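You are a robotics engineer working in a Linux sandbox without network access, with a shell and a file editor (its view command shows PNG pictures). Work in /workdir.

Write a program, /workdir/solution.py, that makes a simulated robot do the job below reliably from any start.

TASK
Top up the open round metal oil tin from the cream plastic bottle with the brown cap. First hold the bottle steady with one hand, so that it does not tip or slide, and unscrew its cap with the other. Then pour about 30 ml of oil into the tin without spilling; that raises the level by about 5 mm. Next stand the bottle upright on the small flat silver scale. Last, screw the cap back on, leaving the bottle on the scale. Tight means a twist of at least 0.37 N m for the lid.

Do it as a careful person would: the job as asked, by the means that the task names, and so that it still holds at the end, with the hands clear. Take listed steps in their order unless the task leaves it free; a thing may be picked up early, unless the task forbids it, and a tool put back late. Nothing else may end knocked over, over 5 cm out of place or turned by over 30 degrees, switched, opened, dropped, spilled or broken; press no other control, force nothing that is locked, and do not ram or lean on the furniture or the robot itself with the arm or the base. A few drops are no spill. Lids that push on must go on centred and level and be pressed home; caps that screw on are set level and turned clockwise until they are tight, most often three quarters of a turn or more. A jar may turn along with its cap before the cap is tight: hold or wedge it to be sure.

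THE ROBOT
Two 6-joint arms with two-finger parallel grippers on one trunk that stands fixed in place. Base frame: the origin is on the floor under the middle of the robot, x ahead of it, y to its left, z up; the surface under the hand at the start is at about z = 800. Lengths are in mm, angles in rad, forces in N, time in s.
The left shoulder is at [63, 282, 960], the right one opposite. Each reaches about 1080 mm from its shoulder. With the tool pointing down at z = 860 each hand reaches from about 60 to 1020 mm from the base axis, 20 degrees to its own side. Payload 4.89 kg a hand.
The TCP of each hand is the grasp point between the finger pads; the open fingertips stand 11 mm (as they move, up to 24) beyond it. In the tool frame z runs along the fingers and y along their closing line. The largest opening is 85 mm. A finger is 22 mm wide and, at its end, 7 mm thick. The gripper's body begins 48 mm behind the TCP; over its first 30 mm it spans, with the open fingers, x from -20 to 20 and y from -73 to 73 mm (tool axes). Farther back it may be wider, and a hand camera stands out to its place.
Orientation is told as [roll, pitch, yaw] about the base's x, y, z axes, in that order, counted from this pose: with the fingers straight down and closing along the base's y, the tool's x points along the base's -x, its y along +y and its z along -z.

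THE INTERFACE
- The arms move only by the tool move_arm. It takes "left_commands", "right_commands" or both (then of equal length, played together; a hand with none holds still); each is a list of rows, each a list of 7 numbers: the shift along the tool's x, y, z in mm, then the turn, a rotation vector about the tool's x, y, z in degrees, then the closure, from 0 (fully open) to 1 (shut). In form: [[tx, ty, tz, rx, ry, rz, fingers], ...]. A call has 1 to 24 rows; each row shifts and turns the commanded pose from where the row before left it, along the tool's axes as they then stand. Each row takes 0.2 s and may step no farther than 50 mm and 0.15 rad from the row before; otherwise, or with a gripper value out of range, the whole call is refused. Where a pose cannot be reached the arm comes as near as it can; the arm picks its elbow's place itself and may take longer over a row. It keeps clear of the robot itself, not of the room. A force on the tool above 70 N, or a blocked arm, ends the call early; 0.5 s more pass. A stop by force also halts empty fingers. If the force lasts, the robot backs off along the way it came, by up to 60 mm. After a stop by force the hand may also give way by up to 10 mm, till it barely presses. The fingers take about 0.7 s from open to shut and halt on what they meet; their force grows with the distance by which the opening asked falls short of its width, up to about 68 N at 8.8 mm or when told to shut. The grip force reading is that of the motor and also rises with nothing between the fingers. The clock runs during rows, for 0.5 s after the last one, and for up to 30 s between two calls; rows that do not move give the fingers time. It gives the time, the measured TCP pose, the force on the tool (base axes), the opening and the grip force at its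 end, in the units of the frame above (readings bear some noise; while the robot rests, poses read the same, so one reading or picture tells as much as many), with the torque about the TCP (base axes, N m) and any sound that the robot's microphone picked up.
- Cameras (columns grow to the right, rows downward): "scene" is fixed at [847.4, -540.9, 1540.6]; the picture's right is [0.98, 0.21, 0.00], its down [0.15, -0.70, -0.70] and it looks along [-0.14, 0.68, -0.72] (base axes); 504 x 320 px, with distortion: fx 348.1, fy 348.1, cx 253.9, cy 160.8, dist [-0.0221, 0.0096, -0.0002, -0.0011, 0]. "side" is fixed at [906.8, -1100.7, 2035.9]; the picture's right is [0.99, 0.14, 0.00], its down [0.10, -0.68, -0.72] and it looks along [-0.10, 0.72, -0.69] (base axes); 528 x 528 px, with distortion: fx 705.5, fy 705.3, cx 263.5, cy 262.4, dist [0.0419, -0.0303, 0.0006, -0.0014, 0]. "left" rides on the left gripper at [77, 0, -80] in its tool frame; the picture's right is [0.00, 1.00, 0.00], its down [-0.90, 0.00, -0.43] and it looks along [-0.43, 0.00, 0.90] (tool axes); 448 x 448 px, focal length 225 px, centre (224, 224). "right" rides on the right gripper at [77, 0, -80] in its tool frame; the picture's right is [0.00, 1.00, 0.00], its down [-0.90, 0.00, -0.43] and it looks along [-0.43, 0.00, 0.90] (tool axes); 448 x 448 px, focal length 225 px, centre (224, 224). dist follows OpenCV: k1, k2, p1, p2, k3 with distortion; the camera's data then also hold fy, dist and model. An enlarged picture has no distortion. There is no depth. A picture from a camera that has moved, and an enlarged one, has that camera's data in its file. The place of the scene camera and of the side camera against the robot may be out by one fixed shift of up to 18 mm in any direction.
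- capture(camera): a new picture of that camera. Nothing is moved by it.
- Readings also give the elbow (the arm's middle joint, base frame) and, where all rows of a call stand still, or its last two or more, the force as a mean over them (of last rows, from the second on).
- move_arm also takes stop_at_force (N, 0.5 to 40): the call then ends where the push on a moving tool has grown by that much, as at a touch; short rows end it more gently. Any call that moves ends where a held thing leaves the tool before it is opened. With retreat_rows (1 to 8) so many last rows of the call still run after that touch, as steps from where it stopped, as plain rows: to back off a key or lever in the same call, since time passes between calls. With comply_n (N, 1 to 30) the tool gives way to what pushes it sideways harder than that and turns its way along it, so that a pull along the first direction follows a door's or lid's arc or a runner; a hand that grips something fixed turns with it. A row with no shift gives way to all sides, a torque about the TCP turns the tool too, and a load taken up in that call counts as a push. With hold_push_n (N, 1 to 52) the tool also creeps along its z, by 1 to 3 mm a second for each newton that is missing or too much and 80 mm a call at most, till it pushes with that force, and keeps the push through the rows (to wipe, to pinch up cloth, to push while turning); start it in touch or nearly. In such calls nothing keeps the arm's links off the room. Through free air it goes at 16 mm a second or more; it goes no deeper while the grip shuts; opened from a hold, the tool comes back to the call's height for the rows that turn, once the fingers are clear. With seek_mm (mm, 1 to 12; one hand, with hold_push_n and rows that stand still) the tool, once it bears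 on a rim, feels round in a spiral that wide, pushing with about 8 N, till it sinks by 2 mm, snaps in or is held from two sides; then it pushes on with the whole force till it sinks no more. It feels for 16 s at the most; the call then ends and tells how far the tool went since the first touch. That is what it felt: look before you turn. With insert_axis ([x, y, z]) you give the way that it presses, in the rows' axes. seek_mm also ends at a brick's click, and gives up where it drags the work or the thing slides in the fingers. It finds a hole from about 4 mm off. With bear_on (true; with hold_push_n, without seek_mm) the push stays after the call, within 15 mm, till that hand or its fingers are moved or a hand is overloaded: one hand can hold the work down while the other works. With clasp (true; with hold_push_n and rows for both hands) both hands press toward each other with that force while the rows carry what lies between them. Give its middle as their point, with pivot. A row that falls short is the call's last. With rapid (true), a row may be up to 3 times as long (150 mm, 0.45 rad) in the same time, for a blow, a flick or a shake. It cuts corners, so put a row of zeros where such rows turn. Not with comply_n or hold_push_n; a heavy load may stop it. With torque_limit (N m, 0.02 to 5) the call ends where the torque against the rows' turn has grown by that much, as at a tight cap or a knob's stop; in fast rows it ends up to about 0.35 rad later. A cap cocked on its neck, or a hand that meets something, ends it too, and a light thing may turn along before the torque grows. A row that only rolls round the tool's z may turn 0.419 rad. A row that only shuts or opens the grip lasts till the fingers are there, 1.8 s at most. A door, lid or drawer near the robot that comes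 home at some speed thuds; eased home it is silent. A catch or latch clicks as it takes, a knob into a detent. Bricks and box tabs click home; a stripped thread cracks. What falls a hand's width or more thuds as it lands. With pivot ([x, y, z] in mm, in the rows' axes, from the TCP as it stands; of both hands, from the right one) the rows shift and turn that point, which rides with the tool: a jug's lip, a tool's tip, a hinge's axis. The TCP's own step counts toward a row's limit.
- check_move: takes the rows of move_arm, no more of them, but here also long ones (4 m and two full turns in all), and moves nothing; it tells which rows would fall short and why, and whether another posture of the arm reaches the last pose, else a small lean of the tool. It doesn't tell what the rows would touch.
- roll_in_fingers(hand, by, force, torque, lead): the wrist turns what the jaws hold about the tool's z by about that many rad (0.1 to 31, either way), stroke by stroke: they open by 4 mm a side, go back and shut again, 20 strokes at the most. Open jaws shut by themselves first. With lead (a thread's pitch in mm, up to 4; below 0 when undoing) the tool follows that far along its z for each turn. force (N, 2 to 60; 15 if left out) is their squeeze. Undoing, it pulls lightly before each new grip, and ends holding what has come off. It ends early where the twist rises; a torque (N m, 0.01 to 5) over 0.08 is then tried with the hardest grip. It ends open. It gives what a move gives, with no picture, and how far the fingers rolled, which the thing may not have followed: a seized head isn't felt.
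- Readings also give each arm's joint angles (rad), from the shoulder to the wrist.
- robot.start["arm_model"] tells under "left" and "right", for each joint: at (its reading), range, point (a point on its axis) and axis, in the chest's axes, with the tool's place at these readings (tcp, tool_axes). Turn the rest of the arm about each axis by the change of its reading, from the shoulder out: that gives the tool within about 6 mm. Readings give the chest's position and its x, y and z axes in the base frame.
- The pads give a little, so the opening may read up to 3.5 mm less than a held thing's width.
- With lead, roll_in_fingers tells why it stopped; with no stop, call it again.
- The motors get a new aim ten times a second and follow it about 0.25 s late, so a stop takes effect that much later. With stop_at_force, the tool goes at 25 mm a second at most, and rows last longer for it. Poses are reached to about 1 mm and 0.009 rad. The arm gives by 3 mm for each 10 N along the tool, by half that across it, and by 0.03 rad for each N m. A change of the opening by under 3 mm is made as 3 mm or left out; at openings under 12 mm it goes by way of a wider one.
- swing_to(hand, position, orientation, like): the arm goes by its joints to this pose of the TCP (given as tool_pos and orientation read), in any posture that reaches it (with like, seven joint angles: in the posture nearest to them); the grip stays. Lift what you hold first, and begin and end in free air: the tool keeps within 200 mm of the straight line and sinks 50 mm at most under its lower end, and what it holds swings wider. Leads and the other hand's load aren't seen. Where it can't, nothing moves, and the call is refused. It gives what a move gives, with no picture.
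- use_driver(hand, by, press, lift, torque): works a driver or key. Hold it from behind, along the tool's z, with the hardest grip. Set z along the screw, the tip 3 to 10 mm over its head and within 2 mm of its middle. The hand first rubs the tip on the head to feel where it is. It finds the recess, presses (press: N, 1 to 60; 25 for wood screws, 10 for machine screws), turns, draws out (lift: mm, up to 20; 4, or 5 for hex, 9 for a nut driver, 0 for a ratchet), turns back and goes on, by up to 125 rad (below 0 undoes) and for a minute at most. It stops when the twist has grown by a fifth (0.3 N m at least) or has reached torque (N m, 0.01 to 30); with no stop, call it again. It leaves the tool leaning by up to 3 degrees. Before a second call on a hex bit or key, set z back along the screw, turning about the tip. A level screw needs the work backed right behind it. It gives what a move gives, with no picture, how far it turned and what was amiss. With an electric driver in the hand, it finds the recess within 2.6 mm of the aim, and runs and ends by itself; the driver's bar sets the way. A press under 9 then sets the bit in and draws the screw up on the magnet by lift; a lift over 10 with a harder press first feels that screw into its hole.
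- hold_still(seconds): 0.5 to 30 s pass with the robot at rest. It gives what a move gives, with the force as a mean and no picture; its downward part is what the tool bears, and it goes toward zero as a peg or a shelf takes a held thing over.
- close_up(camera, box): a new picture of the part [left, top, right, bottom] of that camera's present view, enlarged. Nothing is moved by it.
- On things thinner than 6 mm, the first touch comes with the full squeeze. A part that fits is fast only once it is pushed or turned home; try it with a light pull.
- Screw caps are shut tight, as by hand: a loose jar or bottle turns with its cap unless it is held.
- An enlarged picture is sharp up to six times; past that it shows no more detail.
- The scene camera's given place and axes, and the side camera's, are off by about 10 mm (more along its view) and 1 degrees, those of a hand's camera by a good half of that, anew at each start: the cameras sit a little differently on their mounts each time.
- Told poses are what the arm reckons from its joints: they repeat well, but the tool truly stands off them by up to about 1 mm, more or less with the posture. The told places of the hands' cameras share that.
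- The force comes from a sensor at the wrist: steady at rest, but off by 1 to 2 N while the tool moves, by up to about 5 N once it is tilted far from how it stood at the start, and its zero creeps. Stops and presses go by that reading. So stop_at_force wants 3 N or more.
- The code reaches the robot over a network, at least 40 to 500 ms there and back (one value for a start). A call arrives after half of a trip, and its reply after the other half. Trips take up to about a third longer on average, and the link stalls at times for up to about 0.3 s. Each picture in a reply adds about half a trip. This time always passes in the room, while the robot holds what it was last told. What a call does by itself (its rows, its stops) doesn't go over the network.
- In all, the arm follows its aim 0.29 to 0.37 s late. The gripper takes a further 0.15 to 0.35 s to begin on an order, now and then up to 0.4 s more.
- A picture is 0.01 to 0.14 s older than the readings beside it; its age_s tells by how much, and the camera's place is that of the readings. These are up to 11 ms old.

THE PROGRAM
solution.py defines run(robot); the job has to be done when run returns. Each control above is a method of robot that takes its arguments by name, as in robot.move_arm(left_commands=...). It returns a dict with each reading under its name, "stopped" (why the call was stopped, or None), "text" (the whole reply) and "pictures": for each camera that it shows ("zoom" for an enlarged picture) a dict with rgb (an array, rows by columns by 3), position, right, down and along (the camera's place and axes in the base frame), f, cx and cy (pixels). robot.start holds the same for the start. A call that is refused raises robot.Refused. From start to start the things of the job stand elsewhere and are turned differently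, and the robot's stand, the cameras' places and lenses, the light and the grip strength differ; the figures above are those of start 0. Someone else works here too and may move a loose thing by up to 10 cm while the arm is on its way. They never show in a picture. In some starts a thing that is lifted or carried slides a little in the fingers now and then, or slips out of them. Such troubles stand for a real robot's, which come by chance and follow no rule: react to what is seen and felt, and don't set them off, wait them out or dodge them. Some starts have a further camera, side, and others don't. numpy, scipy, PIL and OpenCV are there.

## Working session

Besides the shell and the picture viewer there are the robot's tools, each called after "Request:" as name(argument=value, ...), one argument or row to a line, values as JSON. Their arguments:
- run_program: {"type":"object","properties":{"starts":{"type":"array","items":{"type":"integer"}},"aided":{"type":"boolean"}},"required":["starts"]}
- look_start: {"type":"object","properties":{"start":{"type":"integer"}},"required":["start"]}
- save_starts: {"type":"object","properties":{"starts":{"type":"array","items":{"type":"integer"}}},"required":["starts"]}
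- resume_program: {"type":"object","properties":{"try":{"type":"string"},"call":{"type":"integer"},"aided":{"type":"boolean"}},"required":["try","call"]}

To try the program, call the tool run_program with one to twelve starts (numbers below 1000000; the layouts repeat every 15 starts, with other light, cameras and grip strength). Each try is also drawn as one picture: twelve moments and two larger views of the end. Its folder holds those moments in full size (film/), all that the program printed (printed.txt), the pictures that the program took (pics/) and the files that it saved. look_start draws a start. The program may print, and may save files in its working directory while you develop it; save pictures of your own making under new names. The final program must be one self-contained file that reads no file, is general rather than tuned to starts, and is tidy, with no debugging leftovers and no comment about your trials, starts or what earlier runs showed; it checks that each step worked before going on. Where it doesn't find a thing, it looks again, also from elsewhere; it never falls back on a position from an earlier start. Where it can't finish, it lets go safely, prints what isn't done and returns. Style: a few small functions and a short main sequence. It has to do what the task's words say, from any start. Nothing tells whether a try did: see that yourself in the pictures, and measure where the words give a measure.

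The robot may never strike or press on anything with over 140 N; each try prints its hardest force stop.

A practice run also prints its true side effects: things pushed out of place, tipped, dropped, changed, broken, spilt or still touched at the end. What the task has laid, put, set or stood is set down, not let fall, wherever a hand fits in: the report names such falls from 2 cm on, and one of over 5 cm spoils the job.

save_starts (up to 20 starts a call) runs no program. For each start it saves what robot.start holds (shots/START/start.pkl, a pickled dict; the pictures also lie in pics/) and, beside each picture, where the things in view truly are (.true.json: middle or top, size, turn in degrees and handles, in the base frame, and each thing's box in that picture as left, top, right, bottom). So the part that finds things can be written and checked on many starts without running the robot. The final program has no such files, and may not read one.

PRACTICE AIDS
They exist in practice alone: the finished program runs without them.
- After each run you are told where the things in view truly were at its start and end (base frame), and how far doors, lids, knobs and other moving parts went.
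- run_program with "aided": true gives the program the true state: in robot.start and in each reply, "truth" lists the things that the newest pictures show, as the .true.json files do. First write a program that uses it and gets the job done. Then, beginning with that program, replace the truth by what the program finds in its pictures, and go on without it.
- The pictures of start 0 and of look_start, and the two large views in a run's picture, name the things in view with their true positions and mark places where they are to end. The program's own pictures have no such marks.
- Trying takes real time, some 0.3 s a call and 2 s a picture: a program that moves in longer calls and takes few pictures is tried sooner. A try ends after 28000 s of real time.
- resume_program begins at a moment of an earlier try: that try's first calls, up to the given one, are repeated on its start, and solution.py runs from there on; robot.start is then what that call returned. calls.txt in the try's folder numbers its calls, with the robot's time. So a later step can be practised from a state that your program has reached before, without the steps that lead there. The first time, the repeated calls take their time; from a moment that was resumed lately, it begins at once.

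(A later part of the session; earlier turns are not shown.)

Request:
run_program(
  starts=[67,68,69,70,71,72,73,74,75,76,77,78],
)

```text
start 67: the program ran to its end; ended at 277 s after 280 calls; force stops 0; side effects: none; picture: runs/044_start67/film.png
truly, at the start (base frame, mm): bottle of rust guard oil middle [738.0, 241.0, 879.0], turned 86.0 degrees; open oil tin middle [849.0, 143.0, 820.0], turned 165.0 degrees; small parts scale pan top [903.0, -100.0, 818.0], turned -90.0 degrees; round boring tool bit middle [477.0, -15.0, 806.0], turned -90.0 degrees; lid middle [738.0, 241.0, 953.0], turned 86.0 degrees; round boring tool bit middle [567.0, -15.0, 806.0], turned -90.0 degrees; cleaning sponge middle [590.0, -180.0, 816.0]; steel parts tray middle [500.0, 145.0, 817.0], turned -90.0 degrees; spanner middle [743.0, -120.0, 804.0], turned -89.0 degrees
truly, at the end (base frame, mm): bottle of rust guard oil middle [897.0, -96.0, 897.0], turned 72.0 degrees; open oil tin middle [849.0, 143.0, 820.0], turned 165.0 degrees; small parts scale pan top [903.0, -100.0, 818.0], turned -90.0 degrees; lid middle [897.0, -96.0, 972.0], turned 107.0 degrees; small parts scale tare button middle [799.0, -155.0, 819.0], slid to -0.0 (shut 0.0, open 2.0); small parts scale middle [885.0, -100.0, 809.0], turned -90.0 degrees; spanner middle [743.0, -120.0, 804.0], turned -89.0 degrees; cleaning sponge middle [590.0, -180.0, 816.0]; round boring tool bit middle [567.0, -15.0, 806.0], turned -90.0 degrees; nozzle of the short torch neck middle [760.0, -482.0, 809.0], turned -148.0 degrees; oiling brush middle [550.0, -500.0, 808.0], turned -90.0 degrees; nozzle of the long torch neck middle [746.0, -510.0, 809.0], turned -128.0 degrees;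 round boring tool bit middle [477.0, -15.0, 806.0], turned -90.0 degrees; short torch neck middle [793.0, -501.0, 809.0], turned -148.0 degrees; bag of torch necks and nozzles middle [814.0, -511.0, 805.0]; steel parts tray middle [500.0, 145.0, 817.0], turned -90.0 degrees
truly, parts that move: small parts scale tare button slides from 0 (shut) to 2 (open) mm: -0 at the start, -0 to -0 on the way, -0 at the end; bearing ring of the feed bracket turns from 0 (shut) to 360 (open) degrees: 0 at the start, 0 to 0 on the way, 0 at the end; lead screw turns from 0 (shut) to -24840 (open) degrees: -0 at the start, -0 to -0 on the way, -0 at the end; wing nut of the short-handled threaded sleeve turns from -1440 (shut) to 7743 (open) degrees: -0.3 at the start, -0.3 to -0.3 on the way, -0.3 at the end
The tin has gained 29 ml.
The cap is tightened to 0.58 N m.

start 68: the program ran to its end; ended at 351 s after 316 calls; force stops 0; side effects: none; picture: runs/044_start68/film.png
truly, at the start (base frame, mm): bottle of rust guard oil middle [820.0, 83.0, 879.0], turned -7.0 degrees; open oil tin middle [914.0, 217.0, 820.0], turned 130.0 degrees; small parts scale pan top [953.0, -50.0, 818.0], turned -90.0 degrees; cleaning sponge middle [640.0, -130.0, 816.0]; round boring tool bit middle [528.0, 35.0, 806.0], turned -90.0 degrees; steel parts tray middle [550.0, 195.0, 817.0], turned -90.0 degrees; oiling brush middle [600.0, -450.0, 808.0], turned -90.0 degrees; round boring tool bit middle [618.0, 35.0, 806.0], turned -90.0 degrees; spanner middle [793.0, -70.0, 804.0], turned -89.0 degrees; lid middle [820.0, 83.0, 953.0], turned -7.0 degrees
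truly, at the end (base frame, mm): bottle of rust guard oil middle [952.0, -48.0, 897.0], turned -13.0 degrees; open oil tin middle [914.0, 217.0, 820.0], turned 130.0 degrees; small parts scale pan top [953.0, -50.0, 818.0], turned -90.0 degrees; lid middle [952.0, -48.0, 972.0], turned 109.0 degrees; small parts scale tare button middle [849.0, -105.0, 819.0], slid to -0.0 (shut 0.0, open 2.0); small parts scale middle [935.0, -50.0, 809.0], turned -90.0 degrees; spanner middle [793.0, -70.0, 804.0], turned -89.0 degrees; cleaning sponge middle [640.0, -130.0, 816.0]; round boring tool bit middle [618.0, 35.0, 806.0], turned -90.0 degrees; oiling brush middle [600.0, -450.0, 808.0], turned -90.0 degrees; nozzle of the short torch neck middle [810.0, -433.0, 809.0], turned -148.0 degrees; nozzle of the long torch neck middle [796.0, -460.0, 809.0], turned -128.0 degrees; round boring tool bit middle [528.0, 35.0, 806.0], turned -90.0 degrees; short torch neck middle [843.0, -451.0, 809.0], turned -148.0 degrees; long torch neck middle [844.0, -477.0, 809.0], turned -128.0 degrees; bag of torch necks and nozzles middle [864.0, -461.0, 805.0]
truly, parts that move: small parts scale tare button slides from 0 (shut) to 2 (open) mm: -0 at the start, -0 to -0 on the way, -0 at the end; bearing ring of the feed bracket turns from 0 (shut) to 360 (open) degrees: 0 at the start, 0 to 0 on the way, 0 at the end; lead screw turns from 0 (shut) to -24840 (open) degrees: -0 at the start, -0 to -0 on the way, -0 at the end; wing nut of the short-handled threaded sleeve turns from -1440 (shut) to 7743 (open) degrees: -0.3 at the start, -0.3 to -0.3 on the way, -0.3 at the end
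The tin has gained 28 ml.
The cap is tightened to 0.58 N m.

start 69: the program ran to its end; ended at 348 s after 257 calls; force stops 0; side effects: none; picture: runs/044_start69/film.png
truly, at the start (base frame, mm): bottle of rust guard oil middle [713.0, 150.0, 879.0], turned -159.0 degrees; open oil tin middle [853.0, 94.0, 820.0], turned 141.0 degrees; small parts scale pan top [853.0, -100.0, 818.0], turned -90.0 degrees; lid middle [713.0, 150.0, 953.0], turned -159.0 degrees; cleaning sponge middle [540.0, -180.0, 816.0]; round boring tool bit middle [517.0, -15.0, 806.0], turned -90.0 degrees; steel parts tray middle [450.0, 145.0, 817.0], turned -90.0 degrees; spanner middle [693.0, -120.0, 804.0], turned -89.0 degrees; round boring tool bit middle [427.0, -15.0, 806.0], turned -90.0 degrees; small parts scale tare button middle [749.0, -155.0, 819.0], slid to -0.0 (shut 0.0, open 2.0)
truly, at the end (base frame, mm): bottle of rust guard oil middle [847.0, -96.0, 897.0], turned -170.0 degrees; open oil tin middle [853.0, 94.0, 820.0], turned 141.0 degrees; small parts scale pan top [853.0, -100.0, 818.0], turned -90.0 degrees; lid middle [847.0, -96.0, 972.0], turned -134.0 degrees; small parts scale middle [835.0, -100.0, 809.0], turned -90.0 degrees; small parts scale tare button middle [749.0, -155.0, 819.0], slid to -0.0 (shut 0.0, open 2.0); spanner middle [693.0, -120.0, 804.0], turned -89.0 degrees; cleaning sponge middle [540.0, -180.0, 816.0]; round boring tool bit middle [517.0, -15.0, 806.0], turned -90.0 degrees; nozzle of the short torch neck middle [710.0, -483.0, 809.0], turned -148.0 degrees; nozzle of the long torch neck middle [696.0, -510.0, 809.0], turned -128.0 degrees; short torch neck middle [743.0, -501.0, 809.0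], turned -148.0 degrees; oiling brush middle [500.0, -500.0, 808.0], turned -90.0 degrees; round boring tool bit middle [427.0, -15.0, 806.0], turned -90.0 degrees; feed bracket with lead screw middle [924.0, -396.0, 845.0], turned 10.0 degrees; bag of torch necks and nozzles middle [764.0, -511.0, 805.0]
truly, parts that move: small parts scale tare button slides from 0 (shut) to 2 (open) mm: -0 at the start, -0 to -0 on the way, -0 at the end; bearing ring of the feed bracket turns from 0 (shut) to 360 (open) degrees: 0 at the start, 0 to 0 on the way, 0 at the end; lead screw turns from 0 (shut) to -24840 (open) degrees: -0 at the start, -0 to -0 on the way, -0 at the end; wing nut of the short-handled threaded sleeve turns from -1440 (shut) to 7743 (open) degrees: -0.3 at the start, -0.3 to -0.3 on the way, -0.3 at the end
The tin has gained 30 ml.
The cap is tightened to 0.58 N m.

start 70: the program ran to its end; ended at 310 s after 277 calls; force stops 0; side effects: none; picture: runs/044_start70/film.png
truly, at the start (base frame, mm): bottle of rust guard oil middle [824.0, 36.0, 879.0], turned -154.0 degrees; open oil tin middle [855.0, 179.0, 820.0], turned -23.0 degrees; small parts scale pan top [953.0, -100.0, 818.0], turned -90.0 degrees; steel parts tray middle [550.0, 145.0, 817.0], turned -90.0 degrees; round boring tool bit middle [527.0, -15.0, 806.0], turned -90.0 degrees; cleaning sponge middle [640.0, -180.0, 816.0]; lid middle [824.0, 36.0, 953.0], turned -154.0 degrees; round boring tool bit middle [617.0, -15.0, 806.0], turned -90.0 degrees
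truly, at the end (base frame, mm): bottle of rust guard oil middle [945.0, -96.0, 897.0], turned -161.0 degrees; open oil tin middle [855.0, 179.0, 820.0], turned -23.0 degrees; small parts scale pan top [953.0, -100.0, 818.0], turned -90.0 degrees; lid middle [945.0, -96.0, 972.0], turned -138.0 degrees; small parts scale tare button middle [849.0, -155.0, 819.0], slid to -0.0 (shut 0.0, open 2.0); small parts scale middle [935.0, -100.0, 809.0], turned -90.0 degrees; spanner middle [793.0, -120.0, 804.0], turned -89.0 degrees; cleaning sponge middle [640.0, -180.0, 816.0]; round boring tool bit middle [617.0, -15.0, 806.0], turned -90.0 degrees; oiling brush middle [600.0, -500.0, 808.0], turned -90.0 degrees; round boring tool bit middle [527.0, -15.0, 806.0], turned -90.0 degrees; nozzle of the short torch neck middle [810.0, -482.0, 809.0], turned -148.0 degrees; steel parts tray middle [550.0, 145.0, 817.0], turned -90.0 degrees; short torch neck middle [843.0, -501.0, 809.0], turned -148.0 degrees; feed bracket with lead screw middle [1024.0, -396.0, 845.0], turned 10.0 degrees; bearing ring of the feed bracket middle [1073.0, -372.0, 846.0], turned to 0.0 degrees (shut 0.0, open 360.0)
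truly, parts that move: small parts scale tare button slides from 0 (shut) to 2 (open) mm: -0 at the start, -0 to -0 on the way, -0 at the end; bearing ring of the feed bracket turns from 0 (shut) to 360 (open) degrees: 0 at the start, 0 to 0 on the way, 0 at the end; lead screw turns from 0 (shut) to -24840 (open) degrees: -0 at the start, -0 to -0 on the way, -0 at the end; wing nut of the short-handled threaded sleeve turns from -1440 (shut) to 7743 (open) degrees: -0.3 at the start, -0.3 to -0.3 on the way, -0.3 at the end
The tin has gained 28 ml.
The cap is tightened to 0.66 N m.

start 71: the program ran to its end; ended at 341 s after 282 calls; force stops 0; side effects: none; picture: runs/044_start71/film.png
truly, at the start (base frame, mm): bottle of rust guard oil middle [756.0, 87.0, 879.0], turned 138.0 degrees; open oil tin middle [751.0, 218.0, 820.0], turned 108.0 degrees; small parts scale pan top [853.0, -100.0, 818.0], turned -90.0 degrees; cleaning sponge middle [540.0, -180.0, 816.0]; steel parts tray middle [450.0, 145.0, 817.0], turned -90.0 degrees; lid middle [756.0, 87.0, 953.0], turned 138.0 degrees; round boring tool bit middle [517.0, -15.0, 806.0], turned -90.0 degrees; spanner middle [693.0, -120.0, 804.0], turned -89.0 degrees; round boring tool bit middle [427.0, -15.0, 806.0], turned -90.0 degrees; small parts scale tare button middle [749.0, -155.0, 819.0], slid to -0.0 (shut 0.0, open 2.0)
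truly, at the end (base frame, mm): bottle of rust guard oil middle [846.0, -97.0, 897.0], turned 130.0 degrees; open oil tin middle [751.0, 218.0, 820.0], turned 108.0 degrees; small parts scale pan top [853.0, -100.0, 818.0], turned -90.0 degrees; lid middle [846.0, -97.0, 972.0], turned 170.0 degrees; small parts scale middle [835.0, -100.0, 809.0], turned -90.0 degrees; small parts scale tare button middle [749.0, -155.0, 819.0], slid to -0.0 (shut 0.0, open 2.0); spanner middle [693.0, -120.0, 804.0], turned -89.0 degrees; cleaning sponge middle [540.0, -180.0, 816.0]; round boring tool bit middle [517.0, -15.0, 806.0], turned -90.0 degrees; nozzle of the short torch neck middle [710.0, -482.0, 809.0], turned -148.0 degrees; nozzle of the long torch neck middle [696.0, -510.0, 809.0], turned -128.0 degrees; short torch neck middle [743.0, -501.0, 809.0], turned -148.0 degrees; oiling brush middle [500.0, -500.0, 808.0], turned -90.0 degrees; round boring tool bit middle [427.0, -15.0, 806.0], turned -90.0 degrees; bag of torch necks and nozzles middle [764.0, -511.0, 805.0]; feed bracket with lead screw middle [924.0, -396.0, 845.0], turned 10.0 degrees
truly, parts that move: small parts scale tare button slides from 0 (shut) to 2 (open) mm: -0 at the start, -0 to -0 on the way, -0 at the end; bearing ring of the feed bracket turns from 0 (shut) to 360 (open) degrees: 0 at the start, 0 to 0 on the way, 0 at the end; lead screw turns from 0 (shut) to -24840 (open) degrees: -0 at the start, -0 to -0 on the way, -0 at the end; wing nut of the short-handled threaded sleeve turns from -1440 (shut) to 7743 (open) degrees: -0.3 at the start, -0.3 to -0.3 on the way, -0.3 at the end
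The tin has gained 29 ml.
The cap is tightened to 0.55 N m.

start 72: the program ran to its end; ended at 298 s after 286 calls; force stops 0; side effects: none; picture: runs/044_start72/film.png
truly, at the start (base frame, mm): bottle of rust guard oil middle [766.0, 200.0, 879.0], turned -103.0 degrees; open oil tin middle [875.0, 115.0, 820.0], turned -11.0 degrees; small parts scale pan top [903.0, -50.0, 818.0], turned -90.0 degrees; steel parts tray middle [500.0, 195.0, 817.0], turned -90.0 degrees; lid middle [766.0, 200.0, 953.0], turned -103.0 degrees; round boring tool bit middle [478.0, 35.0, 806.0], turned -90.0 degrees; round boring tool bit middle [568.0, 35.0, 806.0], turned -90.0 degrees; cleaning sponge middle [590.0, -130.0, 816.0]
truly, at the end (base frame, mm): bottle of rust guard oil middle [897.0, -48.0, 897.0], turned -112.0 degrees; open oil tin middle [875.0, 115.0, 820.0], turned -11.0 degrees; small parts scale pan top [903.0, -50.0, 818.0], turned -90.0 degrees; lid middle [897.0, -48.0, 972.0], turned -78.0 degrees; small parts scale tare button middle [799.0, -105.0, 819.0], slid to -0.0 (shut 0.0, open 2.0); small parts scale middle [885.0, -50.0, 809.0], turned -90.0 degrees; spanner middle [743.0, -70.0, 804.0], turned -89.0 degrees; cleaning sponge middle [590.0, -130.0, 816.0]; round boring tool bit middle [568.0, 35.0, 806.0], turned -90.0 degrees; nozzle of the short torch neck middle [760.0, -433.0, 809.0], turned -148.0 degrees; oiling brush middle [550.0, -450.0, 808.0], turned -90.0 degrees; nozzle of the long torch neck middle [746.0, -460.0, 809.0], turned -128.0 degrees; short torch neck middle [793.0, -451.0, 809.0], turned -148.0 degrees; bag of torch necks and nozzles middle [814.0, -461.0, 805.0]; long torch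 neck middle [794.0, -477.0, 809.0], turned -128.0 degrees; round boring tool bit middle [478.0, 35.0, 806.0], turned -90.0 degrees
truly, parts that move: small parts scale tare button slides from 0 (shut) to 2 (open) mm: -0 at the start, -0 to -0 on the way, -0 at the end; bearing ring of the feed bracket turns from 0 (shut) to 360 (open) degrees: 0 at the start, 0 to 0 on the way, 0 at the end; lead screw turns from 0 (shut) to -24840 (open) degrees: -0 at the start, -0 to -0 on the way, -0 at the end; wing nut of the short-handled threaded sleeve turns from -1440 (shut) to 7743 (open) degrees: -0.3 at the start, -0.3 to -0.3 on the way, -0.3 at the end
The tin has gained 29 ml.
The cap is tightened to 0.58 N m.

start 73: the program ran to its end; ended at 323 s after 337 calls; force stops 0; side effects: none; picture: runs/044_start73/film.png
truly, at the start (base frame, mm): bottle of rust guard oil middle [754.0, 145.0, 879.0], turned -68.0 degrees; open oil tin middle [950.0, 159.0, 820.0], turned -72.0 degrees; small parts scale pan top [903.0, -100.0, 818.0], turned -90.0 degrees; cleaning sponge middle [590.0, -180.0, 816.0]; lid middle [754.0, 145.0, 953.0], turned -68.0 degrees; round boring tool bit middle [567.0, -15.0, 806.0], turned -90.0 degrees; round boring tool bit middle [477.0, -15.0, 806.0], turned -90.0 degrees; spanner middle [743.0, -120.0, 804.0], turned -89.0 degrees; small parts scale tare button middle [799.0, -155.0, 819.0], slid to -0.0 (shut 0.0, open 2.0); steel parts tray middle [500.0, 145.0, 817.0], turned -90.0 degrees
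truly, at the end (base frame, mm): bottle of rust guard oil middle [897.0, -94.0, 897.0], turned -78.0 degrees; open oil tin middle [950.0, 159.0, 820.0], turned -72.0 degrees; small parts scale pan top [903.0, -100.0, 818.0], turned -90.0 degrees; lid middle [897.0, -94.0, 972.0], turned -38.0 degrees; small parts scale middle [885.0, -100.0, 809.0], turned -90.0 degrees; small parts scale tare button middle [799.0, -155.0, 819.0], slid to -0.0 (shut 0.0, open 2.0); spanner middle [743.0, -120.0, 804.0], turned -89.0 degrees; cleaning sponge middle [590.0, -180.0, 816.0]; round boring tool bit middle [567.0, -15.0, 806.0], turned -90.0 degrees; nozzle of the short torch neck middle [760.0, -482.0, 809.0], turned -148.0 degrees; oiling brush middle [550.0, -500.0, 808.0], turned -90.0 degrees; nozzle of the long torch neck middle [746.0, -510.0, 809.0], turned -128.0 degrees; round boring tool bit middle [477.0, -15.0, 806.0], turned -90.0 degrees; short torch neck middle [793.0, -501.0, 809.0], turned -148.0 degrees; bag of torch necks and nozzles middle [814.0, -511.0, 805.0]; steel parts tray middle [500.0, 145.0, 817.0], turned -90.0 degrees
truly, parts that move: small parts scale tare button slides from 0 (shut) to 2 (open) mm: -0 at the start, -0 to -0 on the way, -0 at the end; bearing ring of the feed bracket turns from 0 (shut) to 360 (open) degrees: 0 at the start, 0 to 0 on the way, 0 at the end; lead screw turns from 0 (shut) to -24840 (open) degrees: -0 at the start, -0 to -0 on the way, -0 at the end; wing nut of the short-handled threaded sleeve turns from -1440 (shut) to 7743 (open) degrees: -0.3 at the start, -0.3 to -0.3 on the way, -0.3 at the end
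The tin has gained 30 ml.
The cap is tightened to 0.54 N m.

start 74: the program ran to its end; ended at 277 s after 285 calls; force stops 0; side effects: none; picture: runs/044_start74/film.png
truly, at the start (base frame, mm): bottle of rust guard oil middle [694.0, 245.0, 879.0], turned -138.0 degrees; open oil tin middle [844.0, 190.0, 820.0], turned 69.0 degrees; small parts scale pan top [853.0, -100.0, 818.0], turned -90.0 degrees; lid middle [694.0, 245.0, 953.0], turned -138.0 degrees; cleaning sponge middle [540.0, -180.0, 816.0]; round boring tool bit middle [517.0, -15.0, 806.0], turned -90.0 degrees; spanner middle [693.0, -120.0, 804.0], turned -89.0 degrees; round boring tool bit middle [427.0, -15.0, 806.0], turned -90.0 degrees; small parts scale tare button middle [749.0, -155.0, 819.0], slid to -0.0 (shut 0.0, open 2.0)
truly, at the end (base frame, mm): bottle of rust guard oil middle [845.0, -95.0, 897.0], turned -160.0 degrees; open oil tin middle [844.0, 190.0, 820.0], turned 69.0 degrees; small parts scale pan top [853.0, -100.0, 818.0], turned -90.0 degrees; lid middle [845.0, -95.0, 972.0], turned -121.0 degrees; small parts scale middle [835.0, -100.0, 809.0], turned -90.0 degrees; small parts scale tare button middle [749.0, -155.0, 819.0], slid to -0.0 (shut 0.0, open 2.0); spanner middle [693.0, -120.0, 804.0], turned -89.0 degrees; cleaning sponge middle [540.0, -180.0, 816.0]; round boring tool bit middle [517.0, -15.0, 806.0], turned -90.0 degrees; nozzle of the short torch neck middle [710.0, -482.0, 809.0], turned -148.0 degrees; nozzle of the long torch neck middle [696.0, -510.0, 809.0], turned -128.0 degrees; short torch neck middle [743.0, -501.0, 809.0], turned -148.0 degrees; round boring tool bit middle [427.0, -15.0,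 806.0], turned -90.0 degrees; oiling brush middle [500.0, -500.0, 808.0], turned -90.0 degrees; bag of torch necks and nozzles middle [764.0, -511.0, 805.0]; feed bracket with lead screw middle [924.0, -396.0, 845.0], turned 10.0 degrees
truly, parts that move: small parts scale tare button slides from 0 (shut) to 2 (open) mm: -0 at the start, -0 to -0 on the way, -0 at the end; bearing ring of the feed bracket turns from 0 (shut) to 360 (open) degrees: 0 at the start, 0 to 0 on the way, 0 at the end; lead screw turns from 0 (shut) to -24840 (open) degrees: -0 at the start, -0 to -0 on the way, -0 at the end; wing nut of the short-handled threaded sleeve turns from -1440 (shut) to 7743 (open) degrees: -0.3 at the start, -0.3 to -0.3 on the way, -0.3 at the end
The tin has gained 29 ml.
The cap is tightened to 0.56 N m.

start 75: the program ran to its end; ended at 305 s after 276 calls; force stops 0; side effects: none; picture: runs/044_start75/film.png
truly, at the start (base frame, mm): bottle of rust guard oil middle [812.0, 137.0, 879.0], turned 17.0 degrees; open oil tin middle [977.0, 118.0, 820.0], turned 131.0 degrees; small parts scale pan top [953.0, -100.0, 818.0], turned -90.0 degrees; lid middle [812.0, 137.0, 953.0], turned 17.0 degrees; steel parts tray middle [550.0, 145.0, 817.0], turned -90.0 degrees; round boring tool bit middle [527.0, -15.0, 806.0], turned -90.0 degrees; cleaning sponge middle [640.0, -180.0, 816.0]; round boring tool bit middle [617.0, -15.0, 806.0], turned -90.0 degrees
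truly, at the end (base frame, mm): bottle of rust guard oil middle [945.0, -95.0, 897.0], turned 13.0 degrees; open oil tin middle [977.0, 118.0, 820.0], turned 131.0 degrees; small parts scale pan top [953.0, -100.0, 818.0], turned -90.0 degrees; lid middle [945.0, -95.0, 972.0], turned 29.0 degrees; small parts scale tare button middle [849.0, -155.0, 819.0], slid to -0.0 (shut 0.0, open 2.0); small parts scale middle [935.0, -100.0, 809.0], turned -90.0 degrees; spanner middle [793.0, -120.0, 804.0], turned -89.0 degrees; cleaning sponge middle [640.0, -180.0, 816.0]; round boring tool bit middle [617.0, -15.0, 806.0], turned -90.0 degrees; oiling brush middle [600.0, -500.0, 808.0], turned -90.0 degrees; round boring tool bit middle [527.0, -15.0, 806.0], turned -90.0 degrees; nozzle of the short torch neck middle [810.0, -482.0, 809.0], turned -148.0 degrees; nozzle of the long torch neck middle [796.0, -510.0, 809.0], turned -128.0 degrees; steel parts tray middle [550.0, 145.0, 817.0], turned -90.0 degrees; short torch neck middle [843.0, -501.0, 809.0], turned -148.0 degrees; feed bracket with lead screw middle [1024.0, -396.0, 845.0], turned 10.0 degrees
truly, parts that move: small parts scale tare button slides from 0 (shut) to 2 (open) mm: -0 at the start, -0 to -0 on the way, -0 at the end; bearing ring of the feed bracket turns from 0 (shut) to 360 (open) degrees: 0 at the start, 0 to 0 on the way, 0 at the end; lead screw turns from 0 (shut) to -24840 (open) degrees: -0 at the start, -0 to -0 on the way, -0 at the end; wing nut of the short-handled threaded sleeve turns from -1440 (shut) to 7743 (open) degrees: -0.3 at the start, -0.3 to -0.3 on the way, -0.3 at the end
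The tin has gained 29 ml.
The cap is tightened to 0.53 N m.

start 76: the program ran to its end; ended at 383 s after 269 calls; force stops 0; side effects: none; picture: runs/044_start76/film.png
truly, at the start (base frame, mm): bottle of rust guard oil middle [767.0, 81.0, 879.0], turned 151.0 degrees; open oil tin middle [954.0, 126.0, 820.0], turned -102.0 degrees; small parts scale pan top [903.0, -100.0, 818.0], turned -90.0 degrees; cleaning sponge middle [590.0, -180.0, 816.0]; round boring tool bit middle [567.0, -15.0, 806.0], turned -90.0 degrees; round boring tool bit middle [477.0, -15.0, 806.0], turned -90.0 degrees; lid middle [767.0, 81.0, 953.0], turned 151.0 degrees; spanner middle [743.0, -120.0, 804.0], turned -89.0 degrees; small parts scale tare button middle [799.0, -155.0, 819.0], slid to -0.0 (shut 0.0, open 2.0); steel parts tray middle [500.0, 145.0, 817.0], turned -90.0 degrees
truly, at the end (base frame, mm): bottle of rust guard oil middle [898.0, -95.0, 897.0], turned 134.0 degrees; open oil tin middle [954.0, 126.0, 820.0], turned -102.0 degrees; small parts scale pan top [903.0, -100.0, 818.0], turned -90.0 degrees; lid middle [898.0, -95.0, 972.0], turned 172.0 degrees; small parts scale tare button middle [799.0, -155.0, 819.0], slid to -0.0 (shut 0.0, open 2.0); small parts scale middle [885.0, -100.0, 809.0], turned -90.0 degrees; spanner middle [743.0, -120.0, 804.0], turned -89.0 degrees; cleaning sponge middle [590.0, -180.0, 816.0]; round boring tool bit middle [567.0, -15.0, 806.0], turned -90.0 degrees; nozzle of the short torch neck middle [760.0, -482.0, 809.0], turned -148.0 degrees; oiling brush middle [550.0, -500.0, 808.0], turned -90.0 degrees; nozzle of the long torch neck middle [746.0, -510.0, 809.0], turned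 -128.0 degrees; round boring tool bit middle [477.0, -15.0, 806.0], turned -90.0 degrees; short torch neck middle [793.0, -501.0, 809.0], turned -148.0 degrees; bag of torch necks and nozzles middle [814.0, -511.0, 805.0]; steel parts tray middle [500.0, 145.0, 817.0], turned -90.0 degrees
truly, parts that move: small parts scale tare button slides from 0 (shut) to 2 (open) mm: -0 at the start, -0 to -0 on the way, -0 at the end; bearing ring of the feed bracket turns from 0 (shut) to 360 (open) degrees: 0 at the start, 0 to 0 on the way, 0 at the end; lead screw turns from 0 (shut) to -24840 (open) degrees: -0 at the start, -0 to -0 on the way, -0 at the end; wing nut of the short-handled threaded sleeve turns from -1440 (shut) to 7743 (open) degrees: -0.3 at the start, -0.3 to -0.3 on the way, -0.3 at the end
The tin has gained 30 ml.
The cap is tightened to 0.64 N m.

start 77: the program ran to its end; ended at 330 s after 295 calls; force stops 0; side effects: none; picture: runs/044_start77/film.png
truly, at the start (base frame, mm): bottle of rust guard oil middle [753.0, 194.0, 879.0], turned 131.0 degrees; open oil tin middle [870.0, 76.0, 820.0], turned 76.0 degrees; small parts scale pan top [903.0, -100.0, 818.0], turned -90.0 degrees; lid middle [753.0, 194.0, 953.0], turned 131.0 degrees; steel parts tray middle [500.0, 145.0, 817.0], turned -90.0 degrees; cleaning sponge middle [590.0, -180.0, 816.0]; round boring tool bit middle [567.0, -15.0, 806.0], turned -90.0 degrees; round boring tool bit middle [477.0, -15.0, 806.0], turned -90.0 degrees; spanner middle [743.0, -120.0, 804.0], turned -89.0 degrees; small parts scale tare button middle [799.0, -155.0, 819.0], slid to -0.0 (shut 0.0, open 2.0)
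truly, at the end (base frame, mm): bottle of rust guard oil middle [901.0, -98.0, 897.0], turned 125.0 degrees; open oil tin middle [870.0, 76.0, 820.0], turned 76.0 degrees; small parts scale pan top [903.0, -100.0, 818.0], turned -90.0 degrees; lid middle [901.0, -98.0, 972.0], turned 157.0 degrees; small parts scale middle [885.0, -100.0, 809.0], turned -90.0 degrees; small parts scale tare button middle [799.0, -155.0, 819.0], slid to -0.0 (shut 0.0, open 2.0); spanner middle [743.0, -120.0, 804.0], turned -89.0 degrees; cleaning sponge middle [590.0, -180.0, 816.0]; round boring tool bit middle [567.0, -15.0, 806.0], turned -90.0 degrees; nozzle of the short torch neck middle [760.0, -483.0, 809.0], turned -148.0 degrees; oiling brush middle [550.0, -500.0, 808.0], turned -90.0 degrees; round boring tool bit middle [477.0, -15.0, 806.0], turned -90.0 degrees; short torch neck middle [793.0, -501.0, 809.0], turned -148.0 degrees; bag of torch necks and nozzles middle [814.0, -511.0, 805.0]; long torch neck middle [794.0, -527.0, 809.0], turned -128.0 degrees; steel parts tray middle [500.0, 145.0, 817.0], turned -90.0 degrees
truly, parts that move: small parts scale tare button slides from 0 (shut) to 2 (open) mm: -0 at the start, -0 to -0 on the way, -0 at the end; lead screw turns from 0 (shut) to -24840 (open) degrees: -0 at the start, -0 to -0 on the way, -0 at the end; bearing ring of the feed bracket turns from 0 (shut) to 360 (open) degrees: 0 at the start, 0 to 0 on the way, 0 at the end; wing nut of the short-handled threaded sleeve turns from -1440 (shut) to 7743 (open) degrees: -0.3 at the start, -0.3 to -0.3 on the way, -0.3 at the end; left link of the drive unit turns from 0 (shut) to 100 (open) degrees: -0 at the start, -0 to -0 on the way, -0 at the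 end
The tin has gained 29 ml.
The cap is tightened to 0.56 N m.

start 78: the program ran to its end; ended at 303 s after 292 calls; force stops 0; side effects: none; picture: runs/044_start78/film.png
truly, at the start (base frame, mm): bottle of rust guard oil middle [620.0, -144.0, 879.0], turned 25.0 degrees; open oil tin middle [810.0, 184.0, 820.0], turned 55.0 degrees; small parts scale pan top [903.0, -150.0, 818.0], turned -90.0 degrees; lid middle [620.0, -144.0, 953.0], turned 25.0 degrees; steel parts tray middle [500.0, 95.0, 817.0], turned -90.0 degrees; oiling brush middle [550.0, -550.0, 808.0], turned -90.0 degrees; cleaning sponge middle [590.0, -230.0, 816.0]; nozzle of the short torch neck middle [760.0, -532.0, 809.0], turned -148.0 degrees; nozzle of the long torch neck middle [746.0, -560.0, 809.0], turned -128.0 degrees; round boring tool bit middle [477.0, -65.0, 806.0], turned -90.0 degrees; short torch neck middle [793.0, -551.0, 809.0], turned -148.0 degrees; round boring tool bit middle [567.0, -65.0, 806.0], turned -90.0 degrees; long torch neck middle [794.0, -577.0, 809.0], turned -128.0 degrees; small parts scale tare button middle [799.0, -205.0, 819.0], slid to -0.0 (shut 0.0, open 2.0); bag of torch necks and nozzles middle [814.0, -561.0, 805.0]; spanner middle [743.0, -170.0, 804.0], turned -89.0 degrees
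truly, at the end (base frame, mm): bottle of rust guard oil middle [900.0, -147.0, 897.0], turned 40.0 degrees; open oil tin middle [810.0, 184.0, 820.0], turned 55.0 degrees; small parts scale pan top [903.0, -150.0, 818.0], turned -90.0 degrees; lid middle [900.0, -147.0, 972.0], turned 67.0 degrees; small parts scale middle [885.0, -150.0, 809.0], turned -90.0 degrees; small parts scale tare button middle [799.0, -205.0, 819.0], slid to -0.0 (shut 0.0, open 2.0); spanner middle [743.0, -170.0, 804.0], turned -89.0 degrees; cleaning sponge middle [590.0, -230.0, 816.0]; round boring tool bit middle [567.0, -65.0, 806.0], turned -90.0 degrees; round boring tool bit middle [477.0, -65.0, 806.0], turned -90.0 degrees; nozzle of the short torch neck middle [760.0, -532.0, 809.0], turned -148.0 degrees; oiling brush middle [550.0, -550.0, 808.0], turned -90.0 degrees; nozzle of the long torch neck middle [746.0, -560.0, 809.0], turned -128.0 degrees; steel parts tray middle [500.0, 95.0, 817.0], turned -90.0 degrees; feed bracket with lead screw middle [974.0, -446.0, 845.0], turned 10.0 degrees; short torch neck middle [793.0, -551.0, 809.0], turned -148.0 degrees
truly, parts that move: small parts scale tare button slides from 0 (shut) to 2 (open) mm: -0 at the start, -0 to -0 on the way, -0 at the end; bearing ring of the feed bracket turns from 0 (shut) to 360 (open) degrees: 0 at the start, 0 to 0 on the way, 0 at the end; lead screw turns from 0 (shut) to -24840 (open) degrees: -0 at the start, -0 to -0 on the way, -0 at the end; wing nut of the short-handled threaded sleeve turns from -1440 (shut) to 7743 (open) degrees: -0.3 at the start, -0.3 to -0.3 on the way, -0.3 at the end
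The tin has gained 28 ml.
The cap is tightened to 0.58 N m.
```

```bash
cd /workdir; ls runs/044_start68 runs/044_start68/film; ls runs/044_start68/pics | wc -l; tail -75 runs/044_start68/calls.txt | cut -c1-170
```

```text
runs/044_start68:
calls.txt
film
film.png
pics
printed.txt
solution.py

runs/044_start68/film:
00_0s.png
01_17s.png
02_43s.png
03_60s.png
04_87s.png
05_108s.png
06_137s.png
07_166s.png
08_205s.png
09_245s.png
10_307s.png
11_351s.png
248
242 225.9 s close_up
243 231.5 s move_arm
244 231.7 s capture
245 232.0 s close_up
246 233.0 s move_arm
247 238.7 s move_arm
248 240.1 s move_arm
249 241.5 s move_arm
250 241.6 s capture
251 241.8 s close_up
252 242.8 s move_arm
253 245.0 s move_arm
254 245.1 s check_move
255 245.2 s check_move
256 245.4 s check_move
257 248.5 s move_arm
258 248.6 s capture
259 248.8 s close_up
260 249.9 s move_arm
261 252.4 s move_arm
262 257.0 s move_arm
263 257.9 s move_arm
264 259.3 s move_arm
265 260.3 s move_arm
266 261.8 s move_arm
267 264.9 s move_arm
268 266.3 s move_arm
269 267.9 s move_arm
270 269.4 s move_arm
271 272.5 s move_arm
272 274.0 s move_arm
273 275.8 s move_arm
274 277.5 s move_arm
275 280.7 s move_arm
276 282.2 s move_arm
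277 283.8 s move_arm
278 285.9 s move_arm
279 289.1 s move_arm
280 290.4 s move_arm
281 292.1 s move_arm
282 293.7 s move_arm
283 297.8 s move_arm
284 299.3 s move_arm
285 300.9 s move_arm
286 303.5 s move_arm
287 306.7 s move_arm
288 308.0 s move_arm
289 309.5 s move_arm
290 311.1 s move_arm
291 314.2 s move_arm
292 315.8 s move_arm
293 317.5 s move_arm
294 319.0 s move_arm
295 322.1 s move_arm
296 323.5 s move_arm
297 325.2 s move_arm
298 326.9 s move_arm
299 329.2 s move_arm
300 330.7 s move_arm
301 331.8 s move_arm
302 333.4 s move_arm
303 334.3 s move_arm
304 335.3 s move_arm
305 336.2 s move_arm
306 337.1 s move_arm
307 338.1 s move_arm
308 339.0 s move_arm
309 340.6 s move_arm
310 341.5 s move_arm
311 344.9 s move_arm
312 347.2 s move_arm
313 348.8 s move_arm
314 350.5 s move_arm
315 350.8 s capture
316 350.9 s close_up
```

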